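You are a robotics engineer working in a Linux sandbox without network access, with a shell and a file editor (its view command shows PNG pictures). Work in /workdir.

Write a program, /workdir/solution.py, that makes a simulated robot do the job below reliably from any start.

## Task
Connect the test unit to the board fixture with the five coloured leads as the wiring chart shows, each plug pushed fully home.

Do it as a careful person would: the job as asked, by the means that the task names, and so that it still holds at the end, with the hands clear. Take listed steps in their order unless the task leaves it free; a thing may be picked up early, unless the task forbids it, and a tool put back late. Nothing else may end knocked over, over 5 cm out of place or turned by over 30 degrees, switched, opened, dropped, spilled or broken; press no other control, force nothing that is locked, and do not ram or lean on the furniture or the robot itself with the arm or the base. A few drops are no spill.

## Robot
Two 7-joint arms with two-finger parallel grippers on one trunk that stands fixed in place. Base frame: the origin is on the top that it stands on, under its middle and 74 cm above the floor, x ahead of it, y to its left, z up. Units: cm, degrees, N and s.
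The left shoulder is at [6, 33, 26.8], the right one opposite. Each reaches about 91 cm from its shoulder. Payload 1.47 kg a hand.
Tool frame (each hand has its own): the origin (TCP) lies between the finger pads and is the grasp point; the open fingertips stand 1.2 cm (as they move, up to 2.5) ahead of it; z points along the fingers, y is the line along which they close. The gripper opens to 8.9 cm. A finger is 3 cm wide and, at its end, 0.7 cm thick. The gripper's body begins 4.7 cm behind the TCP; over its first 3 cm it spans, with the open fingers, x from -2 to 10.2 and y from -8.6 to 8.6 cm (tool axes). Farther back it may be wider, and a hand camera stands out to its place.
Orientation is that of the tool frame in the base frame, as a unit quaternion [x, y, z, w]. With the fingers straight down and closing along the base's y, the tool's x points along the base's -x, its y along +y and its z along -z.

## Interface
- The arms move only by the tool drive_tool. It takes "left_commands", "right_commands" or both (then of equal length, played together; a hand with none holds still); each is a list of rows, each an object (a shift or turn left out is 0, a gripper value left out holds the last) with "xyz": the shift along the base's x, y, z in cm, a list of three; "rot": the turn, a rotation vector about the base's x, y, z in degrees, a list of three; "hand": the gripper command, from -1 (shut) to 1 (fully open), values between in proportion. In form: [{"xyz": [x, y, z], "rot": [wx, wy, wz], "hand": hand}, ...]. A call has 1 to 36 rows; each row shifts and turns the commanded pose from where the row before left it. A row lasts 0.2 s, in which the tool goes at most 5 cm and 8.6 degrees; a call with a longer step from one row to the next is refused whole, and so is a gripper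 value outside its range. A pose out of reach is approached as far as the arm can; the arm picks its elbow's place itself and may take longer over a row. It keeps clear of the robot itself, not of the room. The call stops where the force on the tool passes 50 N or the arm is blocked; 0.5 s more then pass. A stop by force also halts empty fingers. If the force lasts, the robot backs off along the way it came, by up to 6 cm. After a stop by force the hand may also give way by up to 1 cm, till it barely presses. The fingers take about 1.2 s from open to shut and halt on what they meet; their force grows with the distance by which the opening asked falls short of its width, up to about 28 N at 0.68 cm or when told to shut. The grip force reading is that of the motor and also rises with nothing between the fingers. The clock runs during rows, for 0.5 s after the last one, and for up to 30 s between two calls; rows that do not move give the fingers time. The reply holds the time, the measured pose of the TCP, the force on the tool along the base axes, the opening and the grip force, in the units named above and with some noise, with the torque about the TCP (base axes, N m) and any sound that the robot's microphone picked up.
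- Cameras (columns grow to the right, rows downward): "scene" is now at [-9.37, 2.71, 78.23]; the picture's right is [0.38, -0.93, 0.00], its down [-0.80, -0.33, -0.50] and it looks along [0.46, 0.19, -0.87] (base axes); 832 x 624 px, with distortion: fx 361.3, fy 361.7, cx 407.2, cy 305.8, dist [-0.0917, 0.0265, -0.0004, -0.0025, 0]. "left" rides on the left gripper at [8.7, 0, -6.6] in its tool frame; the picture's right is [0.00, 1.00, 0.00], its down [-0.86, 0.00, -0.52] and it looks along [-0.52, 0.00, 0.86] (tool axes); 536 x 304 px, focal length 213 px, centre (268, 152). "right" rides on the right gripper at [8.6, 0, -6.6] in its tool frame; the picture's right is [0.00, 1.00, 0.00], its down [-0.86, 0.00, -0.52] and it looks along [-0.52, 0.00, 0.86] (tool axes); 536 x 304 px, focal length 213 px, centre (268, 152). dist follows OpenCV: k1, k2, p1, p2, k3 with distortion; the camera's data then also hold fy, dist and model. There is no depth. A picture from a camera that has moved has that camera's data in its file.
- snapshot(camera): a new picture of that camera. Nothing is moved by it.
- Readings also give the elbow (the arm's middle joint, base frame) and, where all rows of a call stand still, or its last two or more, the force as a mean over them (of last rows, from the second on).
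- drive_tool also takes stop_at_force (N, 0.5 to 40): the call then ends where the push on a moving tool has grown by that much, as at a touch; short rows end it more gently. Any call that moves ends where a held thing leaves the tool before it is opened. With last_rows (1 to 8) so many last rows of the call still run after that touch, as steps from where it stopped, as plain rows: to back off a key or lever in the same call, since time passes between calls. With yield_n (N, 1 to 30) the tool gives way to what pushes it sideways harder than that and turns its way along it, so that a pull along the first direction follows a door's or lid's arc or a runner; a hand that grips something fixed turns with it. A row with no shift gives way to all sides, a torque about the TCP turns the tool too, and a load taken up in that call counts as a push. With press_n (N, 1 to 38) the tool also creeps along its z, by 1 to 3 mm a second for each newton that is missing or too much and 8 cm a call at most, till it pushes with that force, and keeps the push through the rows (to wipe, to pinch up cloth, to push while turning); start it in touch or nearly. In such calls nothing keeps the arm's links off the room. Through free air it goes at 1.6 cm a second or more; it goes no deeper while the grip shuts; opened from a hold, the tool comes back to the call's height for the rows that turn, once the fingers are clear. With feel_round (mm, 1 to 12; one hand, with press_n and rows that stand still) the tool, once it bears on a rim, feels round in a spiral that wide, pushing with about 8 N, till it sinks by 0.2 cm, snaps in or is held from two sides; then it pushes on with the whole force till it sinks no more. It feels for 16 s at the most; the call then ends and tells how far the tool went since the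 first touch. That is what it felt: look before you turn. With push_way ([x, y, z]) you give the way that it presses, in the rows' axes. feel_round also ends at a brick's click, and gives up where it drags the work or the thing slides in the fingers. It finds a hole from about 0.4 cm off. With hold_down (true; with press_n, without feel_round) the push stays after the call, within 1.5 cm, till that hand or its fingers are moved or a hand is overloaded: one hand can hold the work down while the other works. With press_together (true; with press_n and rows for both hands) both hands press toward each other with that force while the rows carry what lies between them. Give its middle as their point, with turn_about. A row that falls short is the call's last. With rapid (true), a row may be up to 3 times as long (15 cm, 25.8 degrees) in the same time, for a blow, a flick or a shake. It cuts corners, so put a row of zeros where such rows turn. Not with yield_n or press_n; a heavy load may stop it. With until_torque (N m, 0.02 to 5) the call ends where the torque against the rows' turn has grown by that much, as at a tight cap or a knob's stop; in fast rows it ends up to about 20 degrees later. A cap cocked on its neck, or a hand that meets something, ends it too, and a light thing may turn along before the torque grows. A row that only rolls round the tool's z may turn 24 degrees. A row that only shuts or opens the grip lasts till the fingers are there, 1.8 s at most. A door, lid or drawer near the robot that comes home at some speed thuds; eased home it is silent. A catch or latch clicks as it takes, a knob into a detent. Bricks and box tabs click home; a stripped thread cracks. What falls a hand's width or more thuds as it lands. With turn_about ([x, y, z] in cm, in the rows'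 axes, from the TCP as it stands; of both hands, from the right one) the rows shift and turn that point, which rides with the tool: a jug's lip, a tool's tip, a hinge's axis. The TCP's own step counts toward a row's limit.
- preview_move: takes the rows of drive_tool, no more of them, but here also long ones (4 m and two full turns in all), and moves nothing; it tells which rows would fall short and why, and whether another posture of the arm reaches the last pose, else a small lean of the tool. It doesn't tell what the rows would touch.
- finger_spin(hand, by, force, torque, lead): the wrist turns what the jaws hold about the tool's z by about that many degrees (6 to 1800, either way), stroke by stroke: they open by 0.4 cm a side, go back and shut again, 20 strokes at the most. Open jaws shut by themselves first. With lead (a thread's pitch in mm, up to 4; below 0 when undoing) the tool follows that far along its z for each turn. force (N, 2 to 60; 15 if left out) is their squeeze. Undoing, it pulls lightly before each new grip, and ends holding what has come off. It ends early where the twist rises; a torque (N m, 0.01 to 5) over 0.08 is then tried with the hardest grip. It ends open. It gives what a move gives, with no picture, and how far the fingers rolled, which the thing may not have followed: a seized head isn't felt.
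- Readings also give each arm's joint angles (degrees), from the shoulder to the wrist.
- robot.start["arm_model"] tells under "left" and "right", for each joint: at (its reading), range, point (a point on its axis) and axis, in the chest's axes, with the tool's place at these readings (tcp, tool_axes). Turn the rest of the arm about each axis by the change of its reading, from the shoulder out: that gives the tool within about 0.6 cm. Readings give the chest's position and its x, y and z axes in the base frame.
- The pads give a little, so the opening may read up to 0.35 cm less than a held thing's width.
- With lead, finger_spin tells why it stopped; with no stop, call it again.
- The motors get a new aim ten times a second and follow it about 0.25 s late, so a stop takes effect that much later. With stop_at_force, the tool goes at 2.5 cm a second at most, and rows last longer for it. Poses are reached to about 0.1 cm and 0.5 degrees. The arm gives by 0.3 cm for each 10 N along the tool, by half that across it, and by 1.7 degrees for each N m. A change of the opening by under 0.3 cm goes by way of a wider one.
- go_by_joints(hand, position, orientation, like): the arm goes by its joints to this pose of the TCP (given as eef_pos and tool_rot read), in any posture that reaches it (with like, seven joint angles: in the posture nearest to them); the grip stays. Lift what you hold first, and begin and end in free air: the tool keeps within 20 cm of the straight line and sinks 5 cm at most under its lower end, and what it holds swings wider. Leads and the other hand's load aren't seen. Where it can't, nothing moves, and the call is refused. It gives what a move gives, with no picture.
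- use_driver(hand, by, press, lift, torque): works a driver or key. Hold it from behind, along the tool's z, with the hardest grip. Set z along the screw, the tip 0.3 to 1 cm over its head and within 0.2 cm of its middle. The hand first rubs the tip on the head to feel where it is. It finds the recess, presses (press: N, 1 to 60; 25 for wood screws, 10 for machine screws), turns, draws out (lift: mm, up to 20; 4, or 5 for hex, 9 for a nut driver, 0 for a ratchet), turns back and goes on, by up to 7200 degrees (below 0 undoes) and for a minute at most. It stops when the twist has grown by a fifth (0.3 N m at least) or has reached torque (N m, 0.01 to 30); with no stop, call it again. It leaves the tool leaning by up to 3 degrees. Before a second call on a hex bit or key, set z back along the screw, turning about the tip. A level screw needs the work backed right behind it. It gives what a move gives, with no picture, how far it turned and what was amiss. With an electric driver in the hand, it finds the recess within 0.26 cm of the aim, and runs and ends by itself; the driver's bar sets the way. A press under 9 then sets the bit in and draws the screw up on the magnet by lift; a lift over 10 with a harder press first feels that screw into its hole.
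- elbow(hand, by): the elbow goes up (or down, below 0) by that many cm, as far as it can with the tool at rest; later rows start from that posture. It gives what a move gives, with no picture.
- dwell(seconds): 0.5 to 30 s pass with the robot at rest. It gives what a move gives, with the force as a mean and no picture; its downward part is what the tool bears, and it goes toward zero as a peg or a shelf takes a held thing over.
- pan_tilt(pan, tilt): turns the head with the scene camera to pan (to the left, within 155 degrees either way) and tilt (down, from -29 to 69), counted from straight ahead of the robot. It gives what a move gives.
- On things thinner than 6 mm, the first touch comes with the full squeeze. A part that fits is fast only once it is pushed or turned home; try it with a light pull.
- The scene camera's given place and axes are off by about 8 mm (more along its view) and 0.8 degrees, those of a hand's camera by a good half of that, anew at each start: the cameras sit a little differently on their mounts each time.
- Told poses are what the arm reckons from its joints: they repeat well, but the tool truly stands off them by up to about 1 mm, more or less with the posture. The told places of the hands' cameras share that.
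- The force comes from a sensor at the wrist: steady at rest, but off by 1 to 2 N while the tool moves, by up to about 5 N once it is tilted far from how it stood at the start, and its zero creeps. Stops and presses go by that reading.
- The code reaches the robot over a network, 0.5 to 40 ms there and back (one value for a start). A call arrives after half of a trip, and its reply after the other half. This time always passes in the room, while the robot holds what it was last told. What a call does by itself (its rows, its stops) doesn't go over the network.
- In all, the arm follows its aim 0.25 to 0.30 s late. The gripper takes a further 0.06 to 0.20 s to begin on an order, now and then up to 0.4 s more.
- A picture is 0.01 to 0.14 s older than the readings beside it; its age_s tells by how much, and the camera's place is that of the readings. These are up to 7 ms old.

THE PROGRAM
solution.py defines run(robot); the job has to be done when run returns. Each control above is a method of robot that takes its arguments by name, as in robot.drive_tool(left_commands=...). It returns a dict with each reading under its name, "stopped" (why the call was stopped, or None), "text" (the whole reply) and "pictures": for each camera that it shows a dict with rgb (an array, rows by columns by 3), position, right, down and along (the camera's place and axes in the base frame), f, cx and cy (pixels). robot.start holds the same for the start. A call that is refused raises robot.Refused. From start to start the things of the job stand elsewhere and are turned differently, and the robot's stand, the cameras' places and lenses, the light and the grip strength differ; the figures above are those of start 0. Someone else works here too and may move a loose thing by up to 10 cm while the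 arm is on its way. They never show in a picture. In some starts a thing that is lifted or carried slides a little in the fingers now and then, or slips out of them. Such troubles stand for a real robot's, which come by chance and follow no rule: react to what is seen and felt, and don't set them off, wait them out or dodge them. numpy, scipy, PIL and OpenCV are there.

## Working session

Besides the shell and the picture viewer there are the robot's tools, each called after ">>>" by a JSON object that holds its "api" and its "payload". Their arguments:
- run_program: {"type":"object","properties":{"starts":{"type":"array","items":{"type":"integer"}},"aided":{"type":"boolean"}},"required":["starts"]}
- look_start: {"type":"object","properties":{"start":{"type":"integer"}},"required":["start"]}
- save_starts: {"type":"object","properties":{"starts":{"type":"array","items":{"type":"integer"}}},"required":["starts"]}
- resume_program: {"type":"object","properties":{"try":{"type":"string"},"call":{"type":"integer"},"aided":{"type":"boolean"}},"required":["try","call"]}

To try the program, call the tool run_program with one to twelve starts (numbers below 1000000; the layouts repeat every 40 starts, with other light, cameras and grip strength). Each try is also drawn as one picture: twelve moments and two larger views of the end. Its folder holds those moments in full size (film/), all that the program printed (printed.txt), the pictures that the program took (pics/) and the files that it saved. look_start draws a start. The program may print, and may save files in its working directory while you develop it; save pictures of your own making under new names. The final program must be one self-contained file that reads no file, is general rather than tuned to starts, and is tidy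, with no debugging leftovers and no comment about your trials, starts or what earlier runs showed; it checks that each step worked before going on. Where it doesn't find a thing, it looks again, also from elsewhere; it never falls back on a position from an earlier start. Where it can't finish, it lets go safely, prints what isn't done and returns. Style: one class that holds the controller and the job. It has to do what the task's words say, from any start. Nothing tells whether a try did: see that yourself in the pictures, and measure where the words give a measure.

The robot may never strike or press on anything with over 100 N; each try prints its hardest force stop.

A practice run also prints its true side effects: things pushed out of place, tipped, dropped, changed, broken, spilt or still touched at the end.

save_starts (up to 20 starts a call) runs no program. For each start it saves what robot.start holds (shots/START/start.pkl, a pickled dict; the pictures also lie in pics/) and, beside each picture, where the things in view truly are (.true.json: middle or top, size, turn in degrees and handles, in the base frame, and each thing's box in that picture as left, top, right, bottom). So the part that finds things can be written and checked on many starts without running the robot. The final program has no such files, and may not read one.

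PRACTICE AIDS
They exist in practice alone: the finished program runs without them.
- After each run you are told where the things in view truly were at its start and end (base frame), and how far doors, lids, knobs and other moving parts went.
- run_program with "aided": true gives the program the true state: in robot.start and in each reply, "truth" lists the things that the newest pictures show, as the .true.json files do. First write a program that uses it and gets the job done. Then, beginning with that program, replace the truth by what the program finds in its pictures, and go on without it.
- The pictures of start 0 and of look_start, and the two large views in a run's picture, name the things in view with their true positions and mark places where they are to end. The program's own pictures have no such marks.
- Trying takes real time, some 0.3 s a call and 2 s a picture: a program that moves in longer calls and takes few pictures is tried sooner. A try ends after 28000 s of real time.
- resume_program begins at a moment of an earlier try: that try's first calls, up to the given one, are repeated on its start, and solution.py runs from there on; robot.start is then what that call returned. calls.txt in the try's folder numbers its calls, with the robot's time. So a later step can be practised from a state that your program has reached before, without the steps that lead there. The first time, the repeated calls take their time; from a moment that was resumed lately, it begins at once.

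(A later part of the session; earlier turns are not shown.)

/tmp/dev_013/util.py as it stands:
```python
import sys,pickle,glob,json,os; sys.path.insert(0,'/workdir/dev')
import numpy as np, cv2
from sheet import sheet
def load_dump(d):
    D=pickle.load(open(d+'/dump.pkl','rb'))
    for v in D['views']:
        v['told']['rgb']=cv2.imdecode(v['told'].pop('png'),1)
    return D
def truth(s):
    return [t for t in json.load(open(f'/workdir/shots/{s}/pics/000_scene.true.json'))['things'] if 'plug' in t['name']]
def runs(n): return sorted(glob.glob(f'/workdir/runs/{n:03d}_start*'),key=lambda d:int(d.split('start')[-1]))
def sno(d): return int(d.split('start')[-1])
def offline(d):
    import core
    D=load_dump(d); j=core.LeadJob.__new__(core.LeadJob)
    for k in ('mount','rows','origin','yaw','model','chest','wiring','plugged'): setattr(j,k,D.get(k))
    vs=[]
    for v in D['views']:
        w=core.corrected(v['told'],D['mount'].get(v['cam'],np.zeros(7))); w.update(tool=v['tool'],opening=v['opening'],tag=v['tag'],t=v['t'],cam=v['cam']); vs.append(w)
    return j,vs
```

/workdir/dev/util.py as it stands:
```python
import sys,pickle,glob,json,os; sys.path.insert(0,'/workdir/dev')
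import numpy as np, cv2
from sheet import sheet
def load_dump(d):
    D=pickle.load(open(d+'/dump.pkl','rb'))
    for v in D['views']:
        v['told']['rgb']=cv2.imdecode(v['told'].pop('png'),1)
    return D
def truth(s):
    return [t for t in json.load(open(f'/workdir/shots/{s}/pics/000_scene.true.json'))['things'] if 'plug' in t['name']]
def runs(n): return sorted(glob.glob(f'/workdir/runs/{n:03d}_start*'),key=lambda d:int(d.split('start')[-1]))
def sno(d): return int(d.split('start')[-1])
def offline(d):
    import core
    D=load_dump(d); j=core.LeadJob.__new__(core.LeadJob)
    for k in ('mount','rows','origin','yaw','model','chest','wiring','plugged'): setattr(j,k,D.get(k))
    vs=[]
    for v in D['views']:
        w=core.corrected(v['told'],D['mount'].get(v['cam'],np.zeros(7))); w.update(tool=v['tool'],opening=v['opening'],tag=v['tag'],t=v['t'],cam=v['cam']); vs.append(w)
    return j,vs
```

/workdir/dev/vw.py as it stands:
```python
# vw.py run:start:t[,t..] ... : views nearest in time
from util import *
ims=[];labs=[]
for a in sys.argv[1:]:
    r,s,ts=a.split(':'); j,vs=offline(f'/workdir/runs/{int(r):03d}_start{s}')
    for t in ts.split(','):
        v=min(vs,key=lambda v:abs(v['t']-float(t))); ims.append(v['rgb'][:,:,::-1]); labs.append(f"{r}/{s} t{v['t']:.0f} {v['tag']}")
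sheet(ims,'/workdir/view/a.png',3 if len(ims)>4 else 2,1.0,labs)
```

>>> {"api": "run_program", "payload": {"starts": [474,514,483,523,486,496,489,480]}}

```text
start 474: the program ran to its end; ended at 547 s after 286 calls; force stops 0; side effects: none; picture: runs/041_start474/film.png
truly, at the start (base frame, cm): yellow test lead middle [49.9, 10.9, 0.3]; yellow plug middle [34.1, -7.4, 0.7], turned 92.0 degrees; yellow plug middle [65.8, 29.2, 0.7], turned 33.0 degrees; red test lead middle [36.0, 9.6, 0.3]; red plug middle [18.4, -6.3, 0.7], turned 118.0 degrees; red plug middle [55.4, 23.2, 0.7], turned -10.0 degrees; green test lead middle [44.5, 18.1, 0.5]; green plug middle [25.2, 3.5, 0.7], turned 32.0 degrees; green plug middle [62.8, 33.9, 0.7], turned 96.0 degrees; black test lead middle [36.4, 13.5, 0.5]; black plug middle [25.5, -7.9, 0.7], turned 50.0 degrees; black plug middle [51.2, 31.9, 0.7], turned 122.0 degrees; blue test lead middle [32.1, 23.0, 0.3]; blue plug middle [14.7, 6.1, 0.7], turned 17.0 degrees; blue plug middle [49.4, 39.9, 0.7], turned 47.0 degrees
truly, at the end (base frame, cm): yellow test lead middle [42.2, 18.5, 1.9]; yellow plug middle [26.4, 19.6, 4.0], turned -117.0 degrees; yellow plug middle [41.4, 34.6, 4.0], turned 71.0 degrees; red test lead middle [37.1, 15.1, 2.1]; red plug middle [21.0, 14.2, 4.0], turned -99.0 degrees; red plug middle [38.7, 31.9, 4.0], turned 37.0 degrees; green test lead middle [48.3, 24.8, 1.8]; green plug middle [31.8, 24.9, 4.0], turned -144.0 degrees; green plug middle [46.8, 39.9, 4.0], turned 115.0 degrees; black test lead middle [41.4, 19.8, 1.6]; black plug middle [23.7, 16.9, 4.0], turned -133.0 degrees; black plug middle [44.1, 37.2, 4.0], turned 14.0 degrees; blue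 test lead middle [46.5, 24.7, 1.8]; blue plug middle [29.1, 22.3, 4.0], turned -145.0 degrees; blue plug middle [49.4, 42.6, 4.0], turned -135.0 degrees

start 514: the program ran to its end; ended at 549 s after 290 calls; force stops 1, the hardest at 50 N; side effects: none; picture: runs/041_start514/film.png
truly, at the start (base frame, cm): yellow test lead middle [49.9, 10.9, 0.3]; yellow plug middle [34.1, -7.4, 0.7], turned 92.0 degrees; yellow plug middle [65.8, 29.2, 0.7], turned 33.0 degrees; red test lead middle [36.0, 9.6, 0.3]; red plug middle [18.4, -6.3, 0.7], turned 118.0 degrees; red plug middle [55.4, 23.2, 0.7], turned -10.0 degrees; green test lead middle [44.5, 18.1, 0.5]; green plug middle [25.2, 3.5, 0.7], turned 32.0 degrees; green plug middle [62.8, 33.9, 0.7], turned 96.0 degrees; black test lead middle [36.4, 13.5, 0.5]; black plug middle [25.5, -7.9, 0.7], turned 50.0 degrees; black plug middle [51.2, 31.9, 0.7], turned 122.0 degrees; blue test lead middle [32.1, 23.0, 0.3]; blue plug middle [14.7, 6.1, 0.7], turned 17.0 degrees; blue plug middle [49.4, 39.9, 0.7], turned 47.0 degrees; wiring chart middle [46.7, 79.6, 13.3], turned 29.0 degrees
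truly, at the end (base frame, cm): yellow test lead middle [42.2, 18.5, 1.9]; yellow plug middle [26.4, 19.6, 4.0], turned -107.0 degrees; yellow plug middle [41.4, 34.5, 4.0], turned -151.0 degrees; red test lead middle [38.4, 15.9, 2.0]; red plug middle [21.0, 14.2, 4.0], turned -128.0 degrees; red plug middle [38.7, 31.9, 4.0], turned -116.0 degrees; green test lead middle [48.2, 24.9, 1.9]; green plug middle [31.8, 24.9, 4.0], turned -148.0 degrees; green plug middle [46.8, 39.9, 4.0], turned 177.0 degrees; black test lead middle [40.8, 19.2, 1.7]; black plug middle [23.7, 16.9, 4.0], turned -77.0 degrees; black plug middle [44.1, 37.2, 4.0], turned 22.0 degrees; blue test lead middle [46.8, 24.9, 1.8]; blue plug middle [29.1, 22.3, 4.0], turned -143.0 degrees; blue plug middle [49.4, 42.6, 4.0], turned 36.0 degrees

start 483: the program ran to its end; ended at 499 s after 260 calls; force stops 0; side effects: none; picture: runs/041_start483/film.png
truly, at the start (base frame, cm): yellow test lead middle [42.6, 2.2, 0.3]; yellow plug middle [26.2, -15.6, 0.7], turned 93.0 degrees; yellow plug middle [58.9, 20.1, 0.7], turned 26.0 degrees; red test lead middle [32.8, -0.5, 0.3]; red plug middle [19.7, -20.5, 0.7], turned 139.0 degrees; red plug middle [47.5, 18.5, 0.7], turned 43.0 degrees; green test lead middle [41.2, 9.9, 0.4]; green plug middle [26.3, -9.0, 0.7], turned 51.0 degrees; green plug middle [56.0, 28.8, 0.7], turned 94.0 degrees; black test lead middle [23.8, 7.3, 0.3]; black plug middle [6.6, -9.7, 0.7], turned 26.0 degrees; black plug middle [41.0, 24.4, 0.7], turned 50.0 degrees; blue test lead middle [29.2, 14.7, 0.3]; blue plug middle [11.7, -2.1, 0.7], turned 16.0 degrees; blue plug middle [46.6, 31.5, 0.7], turned 47.0 degrees; wiring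 chart middle [44.0, 70.7, 13.3], turned 35.0 degrees
truly, at the end (base frame, cm): yellow test lead middle [35.2, 11.5, 2.0]; yellow plug middle [19.3, 12.5, 4.0], turned -102.0 degrees; yellow plug middle [34.3, 27.5, 4.0], turned 133.0 degrees; red test lead middle [30.9, 8.0, 1.9]; red plug middle [13.9, 7.1, 4.0], turned 38.0 degrees; red plug middle [31.6, 24.8, 4.0], turned -105.0 degrees; green test lead middle [41.3, 17.8, 1.9]; green plug middle [24.7, 17.9, 4.0], turned -152.0 degrees; green plug middle [39.7, 32.9, 4.0], turned 115.0 degrees; black test lead middle [34.4, 12.5, 1.9]; black plug middle [16.6, 9.8, 4.0], turned 0.0 degrees; black plug middle [37.0, 30.2, 4.0], turned -79.0 degrees; blue test lead middle [39.5, 17.6, 1.8]; blue plug middle [22.0, 15.2, 4.0], turned -142.0 degrees; blue plug middle [42.4, 35.5, 4.0], turned 169.0 degrees

start 523: the program ran to its end; ended at 496 s after 258 calls; force stops 0; side effects: none; picture: runs/041_start523/film.png
truly, at the start (base frame, cm): yellow test lead middle [42.6, 2.2, 0.3]; yellow plug middle [26.2, -15.6, 0.7], turned 93.0 degrees; yellow plug middle [58.9, 20.1, 0.7], turned 26.0 degrees; red test lead middle [32.8, -0.5, 0.3]; red plug middle [19.7, -20.5, 0.7], turned 139.0 degrees; red plug middle [47.5, 18.5, 0.7], turned 43.0 degrees; green test lead middle [41.2, 9.9, 0.4]; green plug middle [26.3, -9.0, 0.7], turned 51.0 degrees; green plug middle [56.0, 28.8, 0.7], turned 94.0 degrees; black test lead middle [23.8, 7.3, 0.3]; black plug middle [6.6, -9.7, 0.7], turned 26.0 degrees; black plug middle [41.0, 24.4, 0.7], turned 50.0 degrees; blue test lead middle [29.2, 14.7, 0.3]; blue plug middle [11.7, -2.1, 0.7], turned 16.0 degrees; blue plug middle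 [46.6, 31.5, 0.7], turned 47.0 degrees; wiring chart middle [44.0, 70.7, 13.3], turned 35.0 degrees
truly, at the end (base frame, cm): yellow test lead middle [35.2, 11.5, 2.0]; yellow plug middle [19.3, 12.5, 4.0], turned -103.0 degrees; yellow plug middle [34.3, 27.5, 4.0], turned 65.0 degrees; red test lead middle [30.9, 8.0, 1.9]; red plug middle [13.9, 7.1, 4.0], turned 42.0 degrees; red plug middle [31.6, 24.8, 4.0], turned 31.0 degrees; green test lead middle [41.3, 18.0, 1.9]; green plug middle [24.7, 17.9, 4.0], turned -143.0 degrees; green plug middle [39.7, 32.9, 4.0], turned 89.0 degrees; black test lead middle [34.5, 12.5, 1.9]; black plug middle [16.6, 9.8, 4.0], turned -93.0 degrees; black plug middle [37.0, 30.2, 4.0], turned -129.0 degrees; blue test lead middle [39.4, 17.6, 1.8]; blue plug middle [22.0, 15.2, 4.0], turned -141.0 degrees; blue plug middle [42.5, 35.5, 4.0], turned -140.0 degrees

start 486: the program ran to its end; ended at 458 s after 243 calls; force stops 0; side effects: none; picture: runs/041_start486/film.png
truly, at the start (base frame, cm): yellow test lead middle [47.7, 13.6, 0.3]; yellow plug middle [31.3, -4.3, 0.7], turned 48.0 degrees; yellow plug middle [64.0, 31.4, 0.7], turned 38.0 degrees; red test lead middle [32.4, -2.5, 0.3]; red plug middle [12.7, -16.5, 0.7], turned 36.0 degrees; red plug middle [52.3, 11.4, 0.7], turned 9.0 degrees; green test lead middle [40.8, 30.2, 0.3]; green plug middle [27.2, 10.6, 0.7], turned 67.0 degrees; green plug middle [57.0, 48.0, 0.7], turned -155.0 degrees; black test lead middle [32.3, 10.3, 0.3]; black plug middle [15.3, -6.8, 0.7], turned 26.0 degrees; black plug middle [49.4, 27.5, 0.7], turned 51.0 degrees; blue test lead middle [35.5, 22.2, 0.3]; blue plug middle [16.8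, 6.8, 0.7], turned 37.0 degrees; blue plug middle [54.2, 37.5, 0.7], turned 44.0 degrees
truly, at the end (base frame, cm): yellow test lead middle [34.9, 11.2, 1.8]; yellow plug middle [19.3, 12.5, 4.0], turned 59.0 degrees; yellow plug middle [34.3, 27.5, 4.0], turned 94.0 degrees; red test lead middle [30.8, 7.9, 2.1]; red plug middle [13.9, 7.1, 4.0], turned -78.0 degrees; red plug middle [31.6, 24.8, 4.0], turned 69.0 degrees; green test lead middle [42.0, 19.5, 1.9]; green plug middle [24.7, 17.9, 4.0], turned 45.0 degrees; green plug middle [39.7, 32.9, 4.0], turned -151.0 degrees; black test lead middle [34.4, 12.5, 1.9]; black plug middle [16.6, 9.8, 4.0], turned 1.0 degrees; black plug middle [37.0, 30.2, 4.0], turned -65.0 degrees; blue test lead middle [39.7, 17.7, 1.9]; blue plug middle [22.0, 15.2, 4.0], turned -131.0 degrees; blue plug middle [42.4, 35.5, 4.0], turned 24.0 degrees

start 496: the program ran to its end; ended at 539 s after 274 calls; force stops 0; side effects: none; picture: runs/041_start496/film.png
truly, at the start (base frame, cm): yellow test lead middle [55.4, 18.7, 0.3]; yellow plug middle [37.9, 3.1, 0.7], turned 77.0 degrees; yellow plug middle [71.0, 37.0, 0.7], turned 83.0 degrees; red test lead middle [46.7, 15.6, 0.4]; red plug middle [30.4, -2.1, 0.7], turned 168.0 degrees; red plug middle [64.4, 31.8, 0.7], turned 26.0 degrees; green test lead middle [43.0, 12.3, 0.3]; green plug middle [23.6, -2.2, 0.7], turned 179.0 degrees; green plug middle [63.6, 24.9, 0.7], turned 25.0 degrees; black test lead middle [32.2, 17.1, 0.3]; black plug middle [13.5, 1.7, 0.7], turned 21.0 degrees; black plug middle [50.8, 32.5, 0.7], turned 45.0 degrees; blue test lead middle [28.9, 21.4, 0.3]; blue plug middle [10.3, 5.9, 0.7], turned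 12.0 degrees; blue plug middle [47.4, 37.0, 0.7], turned 43.0 degrees
truly, at the end (base frame, cm): yellow test lead middle [43.6, 20.4, 2.1]; yellow plug middle [26.4, 19.6, 4.0], turned -143.0 degrees; yellow plug middle [41.4, 34.6, 4.0], turned -175.0 degrees; red test lead middle [38.2, 15.5, 1.9]; red plug middle [21.0, 14.2, 4.0], turned -28.0 degrees; red plug middle [38.7, 31.9, 4.0], turned 28.0 degrees; green test lead middle [45.5, 23.0, 1.9]; green plug middle [31.8, 24.9, 4.0], turned -131.0 degrees; green plug middle [46.7, 39.9, 4.0], turned -166.0 degrees; black test lead middle [41.4, 19.3, 1.9]; black plug middle [23.7, 16.9, 4.0], turned -138.0 degrees; black plug middle [44.1, 37.2, 4.0], turned 179.0 degrees; blue test lead middle [46.5, 24.8, 1.7]; blue plug middle [29.1, 22.3, 4.0], turned -136.0 degrees; blue plug middle [49.4, 42.6, 4.0], turned -115.0 degrees

start 489: the program ran to its end; ended at 569 s after 303 calls; force stops 0; side effects: none; picture: runs/041_start489/film.png
truly, at the start (base frame, cm): yellow test lead middle [45.4, 23.0, 0.3]; yellow plug middle [28.2, 6.0, 0.7], turned 90.0 degrees; yellow plug middle [62.6, 40.1, 0.7], turned 24.0 degrees; red test lead middle [33.2, 3.8, 0.3]; red plug middle [15.0, -12.0, 0.7], turned -37.0 degrees; red plug middle [51.6, 19.6, 0.7], turned 41.0 degrees; green test lead middle [42.7, 9.3, 0.3]; green plug middle [29.3, -10.9, 0.7], turned 37.0 degrees; green plug middle [56.2, 29.4, 0.7], turned 137.0 degrees; black test lead middle [33.0, 17.7, 0.4]; black plug middle [19.5, -2.3, 0.7], turned 59.0 degrees; black plug middle [45.7, 38.3, 0.7], turned 67.0 degrees; blue test lead middle [33.9, 21.6, 0.3]; blue plug middle [16.4, 4.8, 0.7], turned -10.0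 degrees; blue plug middle [51.4, 38.3, 0.7], turned 25.0 degrees; wiring chart middle [36.5, 62.0, 13.3], turned 33.0 degrees
truly, at the end (base frame, cm): yellow test lead middle [36.2, 13.3, 2.1]; yellow plug middle [19.3, 12.5, 4.0], turned -140.0 degrees; yellow plug middle [34.4, 27.4, 4.0], turned 81.0 degrees; red test lead middle [30.3, 7.6, 1.7]; red plug middle [13.9, 7.1, 4.0], turned 43.0 degrees; red plug middle [31.6, 24.8, 4.0], turned 34.0 degrees; green test lead middle [40.2, 17.3, 2.1]; green plug middle [24.7, 17.9, 4.0], turned -124.0 degrees; green plug middle [39.7, 32.9, 4.0], turned 59.0 degrees; black test lead middle [34.6, 12.7, 1.8]; black plug middle [16.6, 9.8, 4.0], turned -142.0 degrees; black plug middle [37.0, 30.2, 4.0], turned 12.0 degrees; blue test lead middle [39.2, 17.6, 1.7]; blue plug middle [22.0, 15.2, 4.0], turned -138.0 degrees; blue plug middle [42.4, 35.5, 4.0], turned -2.0 degrees; wiring chart middle [36.5, 62.0, 13.3], turned 33.0 degrees

start 480: the program ran to its end; ended at 513 s after 275 calls; force stops 0; side effects: none; picture: runs/041_start480/film.png
truly, at the start (base frame, cm): yellow test lead middle [55.5, 23.8, 0.4]; yellow plug middle [41.7, 4.3, 0.7], turned 128.0 degrees; yellow plug middle [68.1, 44.3, 0.7], turned 60.0 degrees; red test lead middle [45.9, 12.0, 0.3]; red plug middle [30.0, -6.1, 0.7], turned 46.0 degrees; red plug middle [62.2, 29.8, 0.7], turned 31.0 degrees; green test lead middle [28.2, 21.0, 0.3]; green plug middle [9.6, 5.5, 0.7], turned 41.0 degrees; green plug middle [47.1, 36.0, 0.7], turned 33.0 degrees; black test lead middle [40.4, 33.0, 0.4]; black plug middle [25.4, 14.3, 0.7], turned 61.0 degrees; black plug middle [57.3, 50.2, 0.7], turned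 39.0 degrees; blue test lead middle [37.9, 11.0, 0.3]; blue plug middle [23.1, -8.2, 0.7], turned 25.0 degrees; blue plug middle [52.7, 30.2, 0.7], turned 55.0 degrees
truly, at the end (base frame, cm): yellow test lead middle [42.5, 18.9, 1.6]; yellow plug middle [26.4, 19.6, 4.0], turned -142.0 degrees; yellow plug middle [41.5, 34.5, 4.0], turned -125.0 degrees; red test lead middle [37.8, 14.9, 2.0]; red plug middle [21.0, 14.2, 4.0], turned -84.0 degrees; red plug middle [38.7, 31.9, 4.0], turned -88.0 degrees; green test lead middle [43.2, 23.2, 1.7]; green plug middle [31.8, 24.9, 4.0], turned -136.0 degrees; green plug middle [46.7, 39.9, 4.0], turned -120.0 degrees; black test lead middle [42.1, 22.8, 1.8]; black plug middle [23.7, 16.9, 4.0], turned 46.0 degrees; black plug middle [44.1, 37.3, 4.0], turned -85.0 degrees; blue test lead middle [46.8, 24.6, 2.2]; blue plug middle [29.1, 22.3, 4.0], turned -75.0 degrees; blue plug middle [49.5, 42.5, 4.0], turned -135.0 degrees
```

```bash
cd /workdir; python3 dev/sl.py 41 | cut -c1-200 | grep -v "^[0-9]* H [a-z01]* \[[^]]*\] [RL] \(([^)]*)\)\? *NO\[[^]]*\] rocked True [-0-9.]*$" | grep -v "plain)"
```

```text
== 474 
95 SWEEP blue 1 [23.2 0.4] left [18. 2.4 2.6] -36.0 94.9
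212 H black1 [13.9 12.4] L  cu0.73/0.63
228 PULL black 1 [14.2 12.3] left [9.1 12.1] [4.1 11.9]
END 10 546.8
== 480 
190 H black0 [-15.2 5.9] R 
226 H blue1 [13.2 12.5] L  caught 0.03 1.36
247 PULL blue 1 [13.3 12.7] right [-7.7 15.7] [-15.7 16.9]
END 10 512.5
== 483 
380 ROLL red 0 [-28.9 24.] left [-0.1 -1. 0.]
END 10 499.2
== 486 
88 H blue1 [29.6 8.3] L  cu0.77/0.0 snap
END 10 458.0
== 489 
63 SWEEP black 1 [24. 1.8] left [19.5 2.7 2.6] -36.0 62.6
290 H blue1 [30.3 10.8] L (180, 0, 0) put down at [25.6 20.2 3.]
446 PULL green 1 [25.2 15.6] left [20.5 17.6] [15.8 13.2]
END 10 568.7
== 496 
99 SWEEP blue 1 [22.2 0.8] left [18. 2.4 2.6] -36.0 98.6
209 H black1 [18.4 11.3] L  cu0.71/0.73
481 H black1 [19.2 11.] L  cu0.73/0.32
494 H black1 [19.2 11.] L  cu0.73/0.31 snap
END 10 539.4
== 514 
98 SWEEP blue 1 [22.5 0.8] left [18. 2.4 2.6] -36.0 98.0
247 H black1 [13.9 12.8] L  cu0.83/0.08 !passed its limit@256 caught 0.0 0.09
271 PULL black 1 [13.9 12.3] left [9.1 11.3] [0.7 12.6]
END 10 548.6
== 523 
375 ROLL red 0 [-29.1 23.6] left [-0.1 -1. 0.]
END 10 495.6
```

```bash
cd /workdir && cp dev/final_v3.py solution.py; grep -B5 -A4 "passed its limit" runs/041_start514/log.txt | sed 's/q\[[^]]*\]//' | cut -c1-170; python3 dev/vw.py 41:514:250,257 21:126:279,285
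```

```text
HANDLE black 1 [13.9 12.8] left (0, 0, 0) 247.4
  [251.0] l ->[13.32 12.67 11.94] h-99 e[-0.01  0.   -0.06] F[0.22, -0.03, -0.61] o2.19    
closeup black [13.93 12.55  0.65] -9 0.83 0.08
  [252.8] l ->[13.36 12.48  4.76] h-99 e[ 0.03 -0.   -0.01] F[0.2, 0.1, 0.1] o2.19    
  [255.4] l ->[13.45 12.41  3.31] h-98 e[0.05 0.12 0.34] F[-0.4, 0.6, 0.6] o2.19  NOT-ARRIVED stopped in row 10 (left hand): the force on the tool changed by as much as w
  [256.5] l ->[13.57 12.66  3.83] h-98 e[ 0.26 -0.09  0.52] F[-1.88, -0.31, 5.06] o0.09  NOT-ARRIVED stopped in row 1 (left hand): the force on the tool passed its limit 
caught 0.0 0.09
  [259.2] l ->[13.64 12.77  4.03] h-99 e[ 0.13 -0.03  0.2 ] F[-0.06, -0.17, 0.27] o2.16    
  [260.7] l ->[13.23 12.26 16.33] h-99 e[-0.36  0.09 -0.67] F[0.2, -0.1, 0.3] o2.16  NOT-ARRIVED  
  [264.0] l ->[21.1  18.42 23.99] h0 e[ 0.01  0.12 -0.01] F[-0.4, 0.0, -0.1] o8.87    
```

View /workdir/view/a.png

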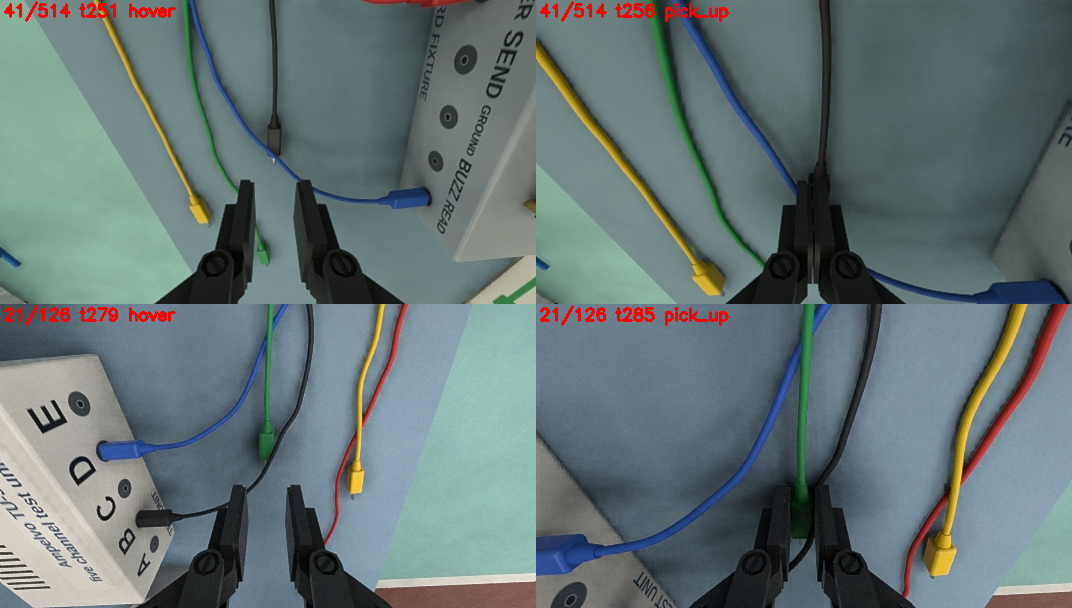

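```bash
cd /workdir && wc -l dev/*.py solution.py && cat dev/p8_act.py
```

```text
    41 dev/ba0.py
  1578 dev/core.py
    67 dev/e100.py
    14 dev/e101.py
    66 dev/e102.py
     3 dev/e103.py
    26 dev/e104.py
    14 dev/e105.py
    10 dev/e106.py
   102 dev/e99.py
     4 dev/ed.py
    71 dev/exp2.py
    25 dev/exp_head.py
  1452 dev/final_v1.py
  1508 dev/final_v2.py
  1558 dev/final_v3.py
    30 dev/geo.py
    29 dev/hooks.py
    31 dev/mp.py
    24 dev/mp2.py
   258 dev/p1_base.py
   204 dev/p2_leads.py
   109 dev/p3_chart.py
   254 dev/p5_class.py
   149 dev/p6_see.py
   157 dev/p7_plan.py
   447 dev/p8_act.py
     6 dev/pv.py
     9 dev/run_dev.py
    15 dev/run_pull.py
    15 dev/run_resume.py
    17 dev/run_roll.py
    10 dev/run_survey.py
    15 dev/sheet.py
    31 dev/sl.py
    16 dev/t1.py
     8 dev/t10.py
    16 dev/t11.py
     6 dev/t12.py
    19 dev/t13.py
    25 dev/t14.py
    21 dev/t15.py
    29 dev/t16.py
     4 dev/t17.py
    19 dev/t18.py
    35 dev/t19.py
    21 dev/t2.py
    11 dev/t20.py
    27 dev/t21.py
    26 dev/t22.py
    15 dev/t23.py
    20 dev/t24.py
    19 dev/t25.py
    19 dev/t26.py
     8 dev/t3.py
    19 dev/t4.py
    24 dev/t5.py
    20 dev/t6.py
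    12 dev/t7.py
    21 dev/t8.py
    24 dev/t9.py
    20 dev/util.py
     8 dev/vw.py
  1558 solution.py
 10419 total

    # ------------------------------------------------------------ handling

    def hover(self, hand, pose):
        """Bring the hand over a grasp. Returns what its camera shows there, or None."""
        above = raised(pose, HOVER_HEIGHT)
        if self.move(hand, raised(pose, HOVER_HEIGHT + 4), above, opening=GRASP_OPENING, rest=2):
            return self.study(self.look(hand), HOVER_HEIGHT + 8)
        return None

    def come_down(self, hand, pose):
        """Lower the hand to a pose by feel. Returns how far above it the hand stopped."""
        near = raised(pose, pose[2] + 1.8)
        if self.move(hand, raised(pose, np.clip(self.aim[hand][2], near[2], CARRY_HEIGHT)), near, step=2.0, rest=0):
            self.move(hand, pose, step=0.2, stop_at_force=4)
        return self.tool(hand)[0][2] - pose[2]

    def holds(self, hand):
        return abs(self.state[hand + "_opening"] - 2 * BODY_HALF) < 0.2

    def let_go(self, hand):
        self.grip(hand, GRASP_OPENING)

    def look_closely(self, hand, plug, pose):
        """The plug as it shows from right above its grasp, though it may have been moved, or None."""
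        view = self.hover(hand, pose)
        if view is None:
            return None
        layers, visible = self.lead_map(view, CABLE_RADIUS)
        self.layers = np.where(visible, layers, self.layers).astype(np.float32)
        seen = fit_lying(view, plug["colour"], plug["at"], [plug["heading"], plug["heading"] + 180])
        if seen["overlap"] < 0.65:
            nearby = [other for other in self.find_plugs(view, [plug["colour"]])
                      if np.linalg.norm(other["at"] - plug["at"]) < 13]
            seen = max(nearby + [seen], key=lambda other: other["overlap"])
        print("closeup", plug["colour"], self.bench(seen["at"]).round(2), round(wrap(seen["heading"] - self.yaw)), round(seen["overlap"], 2), round(overlaid(view, seen), 2))  # DEV
        if seen["overlap"] < 0.5:
            self.phantoms.append((plug["colour"], plug["at"]))
            return None
        return dict(plug, **seen, hidden=overlaid(view, seen))

    def line_up(self, plug):
        """Bring a hand over a plug. Returns the hand, the plug as seen from there, the grasp's style and its pose."""
        for _ in range(3):
            for hand, style, pose in self.grasps(plug):
                self.make_room(hand)
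                if self.reaches(hand, raised(pose, HOVER_HEIGHT + 4), pose, self.way_out(pose)):
                    break
            else:
                return None
            print("HANDLE", plug["colour"], plug["box"], self.bench(plug["at"])[:2].round(1), hand, style, self.state["t"])  # DEV
            seen = self.look_closely(hand, plug, pose)
            if seen is None or seen["hidden"] > 0.12 + 0.15 * self.setbacks(plug):
                return None
            pose = self.plug_grasp(seen, self.room(plug["colour"]), style)
            if (pose is not None and np.linalg.norm(seen["at"] - plug["at"]) < 2
                    and abs(wrap(seen["heading"] - plug["heading"])) < 20):
                return hand, seen, style, pose
            plug = seen
        return None

    def pick_up(self, hand, plug, style, pose):
        """Grasp a plug, and nothing else, and lift it. Returns its middle in the tool frame, or None."""
        self.come_down(hand, pose)
        place, axes = self.tool(hand)
        if (plug["at"] - place) @ axes[:, 2] > TIP_AHEAD + 0.3:
            return None
        self.grip(hand, 0)
        place, axes = self.tool(hand)
        roll = np.radians(abs(style[2]))
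        middle = (plug["at"] + UP * BODY_HALF * (np.cos(roll) + np.sin(roll) - 1) - place) @ axes * [1, 0, 1]
        view = self.study(self.look(hand), 9)
        caught = overlaid(view, dict(plug, at=place + axes @ middle, heading=self.aim[hand][3] + style[0]))
        too_wide = self.state[hand + "_opening"] - 2 * BODY_HALF - 0.45 * roll
        print("caught", round(caught, 2), self.state[hand + "_opening"]) if caught > 0.15 or too_wide > 0.05 or not self.holds(hand) else None  # DEV
        if not self.holds(hand) or max(caught - 0.22, too_wide - 0.05) > 0.06 * self.setbacks(plug):
            self.let_go(hand)
            return None
        clear = raised(self.aim[hand], self.aim[hand][2] + 1.0)
        back = clear - np.r_[1.5 * direction(plug["heading"]), 0, 0, 0]
        if self.clearance(back, plug) < 0:
            back = clear
        if self.carry(hand, clear, back, raised(back, CARRY_HEIGHT)):
            return middle
        self.come_down(hand, pose)
        self.let_go(hand)
        return None

    def carry(self, hand, *poses):
        """Take the held plug through the poses. False if its cable snags or it slips out."""
        return self.move(hand, *poses, step=1.5, rest=0, stop_at_force=SNAG_FORCE) and self.holds(hand)

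    def holding(self, middle, place, heading, pitch):
        """The tool pose that holds a plug level, with its middle at a place."""
        pose = np.r_[place, heading, pitch, 0.0]
        pose[:3] -= tool_axes(pose) @ middle
        return pose

    def socket_path(self, hand, plug, middle, pitch):
        """The poses on the way to the plug's socket; the last one has the plug home."""
        mouth, inward = self.socket(hand, plug["colour"], plug["box"])
        poses = [self.holding(middle, mouth + SAG * UP - inward * (BODY_LENGTH / 2 + out), bearing(inward), pitch)
                 for out in (6.5, PIN_LENGTH + 1.8, PIN_LENGTH + 1.2, 0)]
        poses[0][2] = poses[1][2] = CARRY_HEIGHT
        return poses

    def press(self, hand, inward, rows, **options):
        """Push the held plug toward its socket while the rows run. True if it snaps in."""
        self.drive(hand, rows, press_n=PUSH_FORCE, push_way=inward.tolist(), **options)
        return self.heard("snap")

    def rock(self, hand, mouth, inward, pitches):
        """Pitch the hand about the socket's mouth, pushing, until a plug that is held askew lines up and snaps in."""
        axis = np.cross(inward, UP)
        for goal in pitches:
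            while abs(goal - self.aim[hand][4]) > 2:
                step = 3 * np.sign(goal - self.aim[hand][4])
                before = self.aim[hand][4]
                if self.press(hand, inward, [{"rot": (axis * step / 2).tolist()}] * 2 + [{}],
                              turn_about=(mouth - self.aim[hand][:3]).tolist()):
                    return True
                print("  rock", round(self.aim[hand][4], 1), self.bench(self.aim[hand][:3]).round(2), self.state[hand + "_wrist_force"], self.state[hand + "_torque"], self.state["stopped"])  # DEV
                if abs(self.state[hand + "_wrist_force"][2]) > 20 or (self.aim[hand][4] - before) / step < 0.3:
                    break
        return False

    def push_home(self, hand, plug, path):
        """Feel the held plug into its socket and push until it snaps in; failing that, draw it out again."""
        mouth, inward = self.socket(hand, plug["colour"], plug["box"])
        snapped = self.press(hand, inward, [{}] * 5, feel_round=7)
        off = self.aim[hand][:3] - path[-1][:3]
        print("push", plug["colour"], plug["box"], "snap" if snapped else "NO", (self.bench(off + self.origin)).round(2), self.state[hand + "_opening"], self.state["t"])  # DEV
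        if not snapped and -off @ inward < PIN_LENGTH - 0.4:
            self.look(hand)  # DEV
            pitch = path[-1][4]
            snapped = self.rock(hand, mouth, inward, (pitch + 20, pitch - 8)[::1 if off[2] > -0.05 else -1])
            print("rocked", snapped, round(self.aim[hand][4] - pitch, 1))  # DEV
        if snapped and self.holds(hand):
            return True
        self.look(hand)  # DEV
        self.draw_out(hand, path)
        return False

    def draw_out(self, hand, path):
        """Draw the held plug straight out of its socket and take it back along its path."""
        inward, out = direction(path[-1][3]), self.aim[hand].copy()
        out[:3] += inward * ((path[1][:3] - out[:3]) @ inward)
        self.move(hand, out, step=0.4)
        self.carry(hand, path[1], path[0])

    def plug_in(self, hand, plug, path):
        """Carry the held plug to its socket and push it home. True if it snapped in there."""
        if not (self.carry(hand, self.way_out(self.aim[hand]), *path[:2]) and self.carry(hand, path[2])):
            return False
        return self.push_home(hand, plug, path)

    def put_down(self, hand, plug, middle, style):
        """Lay the held plug on an open piece of bench, trailing its cable; if that snags, wherever it has got to."""
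        room = self.room(plug["colour"])
        end, fixed = self.other_end(plug)
        spots = self.map_points(BODY_HALF)[::8, ::8].reshape(-1, 3)
        away = spots - (self.world(0, 14, 0) if end is None else end)
        span = np.linalg.norm(away[:, :2], axis=1)
        ways = away * [1, 1, 0] / (span[:, None] + 1e-6)
        merit = np.min([self.open_ground(spots + ways * along, room) for along in (-4, -2, 0, 2)], axis=0)
        merit -= 0.04 * np.abs(self.bench(spots)[:, 0] - (22 if plug["box"] else -22))
        merit -= 0.05 * np.maximum(LEAD_LENGTH - 14 - span, 0)
        merit -= (1.0 if fixed else 0.1) * np.maximum(span - (LEAD_LENGTH - (9 if fixed else 2)), 0)
        out = self.way_out(self.aim[hand])
        for index in np.argsort(-merit)[:800:8]:
            pose = self.holding(middle, spots[index], bearing(ways[index]) + style[0], style[1])
            if self.fits(hand, pose, plug) and self.reaches(hand, out, raised(pose, CARRY_HEIGHT), pose):
                print("put down at", self.bench(pose[:3]).round(1))  # DEV
                if self.carry(hand, out, raised(pose, CARRY_HEIGHT)):
                    self.come_down(hand, pose)
                    return
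                break
        for here in (self.aim[hand], out):
            pose = self.holding(middle, here[:3] * [1, 1, 0] + UP * BODY_HALF, here[3], style[1])
            if self.clearance(pose, plug) > 0:
                break
        print("put down here", self.bench(pose[:3]).round(1))  # DEV
        self.come_down(hand, pose)

    def finish_with(self, hand, plug, middle, style, seated):
        """Let go of a plug that is home and rise clear of the box; lay any other plug down."""
        if not seated and self.grip(hand, 0) > CABLE_RADIUS:
            self.put_down(hand, plug, middle, style)
        self.let_go(hand)
        if seated:
            self.plugged.add((plug["colour"], plug["box"]))
            back = self.aim[hand] + np.r_[0.8 * direction(self.yaw - 90) + 0.5 * UP, 0, 0, 0]
            self.move(hand, back, back + np.r_[4 * UP, 0, 0, 0], step=1.0, rest=0)

    def handle(self, plug, insert=True):
        """Pick a plug up and plug it in, or lay it in the open if that can't be done from this grasp."""
        ready = self.line_up(plug)
        middle = None if ready is None else self.pick_up(*ready)
        if middle is None:
            self.misses.append((plug["colour"], plug["at"]))
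            return
        hand, plug, style, _ = ready
        seated = False
        if insert and hand == self.plugging_hand(plug) and style[0] == 0 and style[1] >= 0:
            path = self.socket_path(hand, plug, middle, style[1])
            seated = self.reaches(hand, self.way_out(self.aim[hand]), *path) and self.plug_in(hand, plug, path)
        self.faults[plug["colour"], plug["box"]] += not seated
        self.finish_with(hand, plug, middle, style, seated)

    def rework(self, colour, box, gap, unplug=False):
        """Grasp a plug that stands out of its socket by a gap, and push it home or else unplug it."""
        hand, plug = HANDS[box], {"colour": colour, "box": box}
        middle = np.array([-GRASP_SETBACK, 0, 2.2])
        path = self.socket_path(hand, plug, middle, 0)
        pose = path[-1] - np.r_[gap * direction(path[-1][3]) + SAG * UP, 0, 0, 0]
        self.in_doubt = True
        self.make_room(hand)
        print("REWORK", colour, box, gap, unplug)  # DEV
        if self.move(hand, raised(pose, HOVER_HEIGHT), opening=GRASP_OPENING) and self.come_down(hand, pose) < 0.5:
            self.grip(hand, 0)
            self.look(hand)  # DEV
            self.plugged.discard((colour, box))
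            if unplug:
                self.draw_out(hand, path)
            seated = not unplug and self.holds(hand) and self.push_home(hand, plug, path)
            self.finish_with(hand, plug, middle, (0, 0, 0), seated)

    def pull_goal(self, hand, plug, pose):
        """Where to take a pinched cable so that the plug follows it toward open bench, or None.

        The cable is stiff: drawn along its length it pushes its other half ahead of it, so it is mostly
        taken sideways, as if the lead swung about its other end.
        """
        length = np.linalg.norm((pose[:3] - plug["at"])[:2])
        along = unit((pose[:3] - plug["at"]) * [1, 1, 0])
        across = np.cross(UP, along)
        follows = np.clip(1.3 - length / 20, 0.15, 0.9)
        room = self.room(plug["colour"])
        end, fixed = self.other_end(plug)
        n = self.bench(pose[:3])[1]
        options = []
        for back, aside in itertools.product((0, 2.5, 5, 8), (0, 3, -3, 6, -6, 9, -9)):
            swing = np.clip(-np.degrees(aside / max(LEAD_LENGTH - length, 1)), -20, 20)
            goal = pose + np.r_[back * along + aside * across + 1.5 * UP, swing, 0, 0]
            landing = plug["at"] + back * along + follows * aside * across
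            slack = np.inf if not fixed else LEAD_LENGTH - 8 - length - np.linalg.norm((goal[:3] - end)[:2])
            if back + abs(aside) > 4 and min(n, 8) <= self.bench(goal[:3])[1] <= max(n, 19):
                merit = np.mean([self.open_ground(landing + step * along, room) for step in (-1.5, 0, 1.5)])
                options.append((merit - 0.15 * back - 0.02 * abs(aside) + min(slack, 0), goal))
        ranked = sorted(options, key=lambda option: -option[0])[:8]
        return next((goal for _, goal in ranked if self.fits(hand, goal)), None)

    def pull_free(self, plug):
        """Pinch the cable of a plug that can't be grasped and draw the plug out. False if there is no way to."""
        if noted(self.pulls, plug) >= MOST_PULLS:
            return False
        for hand, pose in itertools.islice(self.cable_grasps(plug), 12):
            goal = self.pull_goal(hand, plug, pose)
            if goal is None:
                continue
            self.make_room(hand)
            if self.reaches(hand, raised(pose, HOVER_HEIGHT + 4), pose, goal):
                break
        else:
            return False
        print("PULL", plug["colour"], plug["box"], self.bench(plug["at"]).round(1), hand, self.bench(pose[:3]).round(1), self.bench(goal[:3]).round(1))  # DEV
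        self.pulls.append((plug["colour"], plug["at"]))
        if self.pinch_cable(hand, plug["colour"], pose):
            height = pose[2] + np.clip(0.55 * np.linalg.norm((pose[:3] - plug["at"])[:2]), 3, 9)
            if self.move(hand, raised(self.aim[hand], height), raised(goal, height), step=0.5, rest=0, stop_at_force=8):
                self.look(hand)  # DEV
                self.move(hand, goal, step=0.5, stop_at_force=8)
        else:
            self.spent_spots.append((plug["colour"], pose[:3] * [1, 1, 0]))
        self.let_go(hand)
        return True

    def pinch_cable(self, hand, colour, pose):
        """Look at a cable from above a pose, come down on it and shut the fingers. True if they hold a cable."""
        view = self.hover(hand, pose)
        if view is None:
            return False
        own = self.lead_map(view, CABLE_RADIUS)[0][COLOURS.index(colour)]
        strand = self.map_points(pose[2])[own > 0.5]
        strand = strand[np.linalg.norm(strand - pose[:3], axis=1) < 2.0]
        if len(strand) < 15:
            return False
        pose = np.r_[strand.mean(axis=0), pose[3:]]
        return self.clearance(pose) > 0 and self.come_down(hand, pose) < 0.2 and 0.05 < self.grip(hand, 0) < 0.6

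    def wipe(self, hand, pose, stroke, **options):
        """Bring the shut fingertips down toward a pose, by feel, and draw them along."""
        self.grip(hand, 0)
        if self.come_down(hand, pose) < 1.8:
            self.look(hand)  # DEV
            self.move(hand, self.aim[hand], self.aim[hand] + stroke, rest=0, **options)
            self.look(hand)  # DEV
        self.move(hand, raised(self.aim[hand], CARRY_HEIGHT), opening=GRASP_OPENING)

    def sweep_out(self, plug):
        """Sweep a lead that lies along the boxes' faces out to where it can be grasped. False if there is no way to."""
        if noted(self.pulls, plug) >= MOST_PULLS:
            return False
        for hand, spot, pose in itertools.islice(self.sweeps(plug), 12):
            stroke = np.r_[(8.5 - self.bench(spot)[1]) * direction(self.yaw - 90), 0, 0, 0]
            self.make_room(hand)
            if self.reaches(hand, raised(pose, HOVER_HEIGHT + 4), pose, pose + stroke):
                break
        else:
            return False
        print("SWEEP", plug["colour"], plug["box"], self.bench(plug["at"]).round(1), hand, self.bench(pose[:3]).round(1), pose[5], self.state["t"])  # DEV
        self.pulls.append((plug["colour"], plug["at"]))
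        self.spent_spots.append((plug["colour"], spot))
        if self.move(hand, raised(pose, HOVER_HEIGHT + 4), raised(pose, HOVER_HEIGHT), opening=GRASP_OPENING):
            self.wipe(hand, pose, stroke, step=0.3, stop_at_force=SNAG_FORCE)
        return True

    def slide_aside(self, plugs):
        """Part plugs that lie too close to be grasped: slide one, under the shut fingertips, toward open bench."""
        options = []
        for plug, side in itertools.product(plugs, (90, -90)):
            way = direction(plug["heading"] + side)
            now, then = self.open_ground(plug["at"] + np.outer((0, 2), way), self.room(plug["colour"]))
            if self.bench(plug["at"] + 4 * way)[1] < BENCH_EDGE and self.setbacks(plug) < 4 * MOST_PULLS:
                merit = then - now - 0.5 * self.setbacks(plug)
                above = plug["at"] + 0.3 * way + (BODY_HALF + TIP_AHEAD + 0.3) * UP
                options += [(merit - 0.1 * (hand != HANDS[plug["box"]]), hand, plug, way,
                             np.r_[above, bearing(way) + flip, 0, 0]) for hand in HANDS for flip in (180, 0)]
        for _, hand, plug, way, pose in sorted(options, key=lambda option: -option[0]):
            stroke = np.r_[4 * way, 0, 0, 0]
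            if self.fits(hand, pose) and self.fits(hand, pose + stroke):
                self.make_room(hand)
                if self.reaches(hand, raised(pose, HOVER_HEIGHT + 4), pose, pose + stroke):
                    break
        else:
            return False
        print("ROLL", plug["colour"], plug["box"], self.bench(plug["at"]).round(1), hand, self.bench(way + self.origin).round(1))  # DEV
        self.pulls.append((plug["colour"], plug["at"]))
        seen = self.look_closely(hand, plug, pose)
        if seen is not None and np.linalg.norm(seen["at"] - plug["at"]) < 1:
            pose[:3] += seen["at"] - plug["at"]
            self.wipe(hand, raised(pose, pose[2] - 1.2), stroke, step=0.15, press_n=SLIDE_FORCE)
        return True

    # ------------------------------------------------------------ the job

    def inspect(self):
        """Look closely at all the sockets, note which plugs are home, and push in any that stands out."""
        gaps = {}
        for box, hand in enumerate(HANDS):
            self.withdraw()
            self.move(hand, self.facing(self.bench(self.rows[hand][box][:3])[0], 3, 15), rest=2)
            view = self.study(self.look(hand), 20)
            gaps.update({(colour, box): self.standing_out(view, colour, box) for colour in COLOURS})
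        self.plugged = {end for end, gap in gaps.items() if gap is not None and gap < 0.35}
        self.in_doubt = False
        for (colour, box), gap in gaps.items():
            if gap is not None and (colour, box) not in self.plugged:
                self.rework(colour, box, gap)

    def move_other_end(self, plug, beyond):
        """Lay a lead's other plug in the open, unless it lies beyond this distance from the boxes. True if tried."""
        for other in self.loose:
            if (other is not plug and other["colour"] == plug["colour"] and other["graspable"]
                    and self.bench(other["at"])[1] < beyond and self.setbacks(other) < 2):
                self.handle(other, insert=False)
                return True
        return False

    def clear_corner(self, plug):
        """Get a plug away from the boxes' faces before other leads hang over it. True if tried."""
        u, n, _ = self.bench(plug["at"])
        if n > 9 or abs(u) > self.box_reach() + 3:
            return False
        means = (self.sweep_out, self.pull_free) if n < 5 else (self.pull_free, self.sweep_out)
        return any(attempt(plug) for attempt in means) or not plug["graspable"] and self.move_other_end(plug, 9)

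    def uncover(self, plug):
        """Free a plug that only plugged-in leads cover: pull it out, or unplug one of them. True if tried."""
        ends = self.ends_over(plug)
        print("over", plug["colour"], plug["box"], ends)  # DEV
        if not ends or not self.plugged.issuperset(ends):
            return False
        if self.pull_free(plug):
            return True
        for end in ends:
            if end not in self.unplugged:
                self.unplugged.add(end)
                self.pulls.append((plug["colour"], plug["at"]))
                self.rework(*end, 0, unplug=True)
                return True
        return False

    def next_step(self):
        """Do the most useful thing for the leads as they lie now. False if there is nothing to be done."""
        ready, stuck, put_aside = [], [], []
        for plug in sorted(self.loose, key=self.urgency):
            plug["graspable"] = bool(self.grasps(plug))
            if not plug["graspable"] or noted(self.misses, plug) > noted(self.pulls, plug):
                stuck.append(plug)
            else:
                (put_aside if (plug["colour"], plug["box"]) in self.unplugged else ready).append(plug)
        print("STOCK", len(self.plugged), [(p["colour"], *self.bench(p["at"])[:2].round().astype(int).tolist(), round(p["overlap"], 2), p["graspable"]) for p in self.loose])  # DEV
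        for plug in stuck:
            if self.clear_corner(plug) or self.uncover(plug):
                return True
        if not ready and any(self.pull_free(plug) for plug in stuck):
            return True
        for plug in ready + stuck + put_aside:
            if plug["graspable"] and self.setbacks(plug) < 3 * MOST_PULLS:
                self.handle(plug)
                return True
        return any(self.move_other_end(plug, BENCH_EDGE) for plug in stuck) or self.slide_aside(stuck)

    def connect(self):
        """Plug in end after end, until a close look shows all of them home."""
        idle = 0
        for _ in range(MOST_STEPS):
            if self.in_doubt or len(self.plugged) == 2 * len(COLOURS):
                self.inspect()
            if len(self.plugged) < 2 * len(COLOURS):
                self.take_stock()
                idle = 0 if self.next_step() else idle + 1
            elif not self.in_doubt:
                return
            if idle == 3:
                return

    def stand_clear(self):
        """Set down whatever a hand still holds, and take both hands up and away."""
        for hand in HANDS:
            if self.state[hand + "_opening"] < GRASP_OPENING - 0.4:
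                self.come_down(hand, raised(self.aim[hand], TIP_AHEAD + 0.3))
                self.let_go(hand)
        if self.rows:
            self.withdraw()

    def run(self):
        try:
            self.survey()
            self.connect()
        except Exception as trouble:
            print(_tb.format_exc())  # DEV
            print("Stopped:", trouble)
        self.stand_clear()
        undone = [f"the {colour} lead to the {BOXES[box]}" for colour in COLOURS for box in self.free_ends(colour)]
        print("Not connected: " + ", ".join(undone) if undone else "All five leads are connected as the chart shows.")
```

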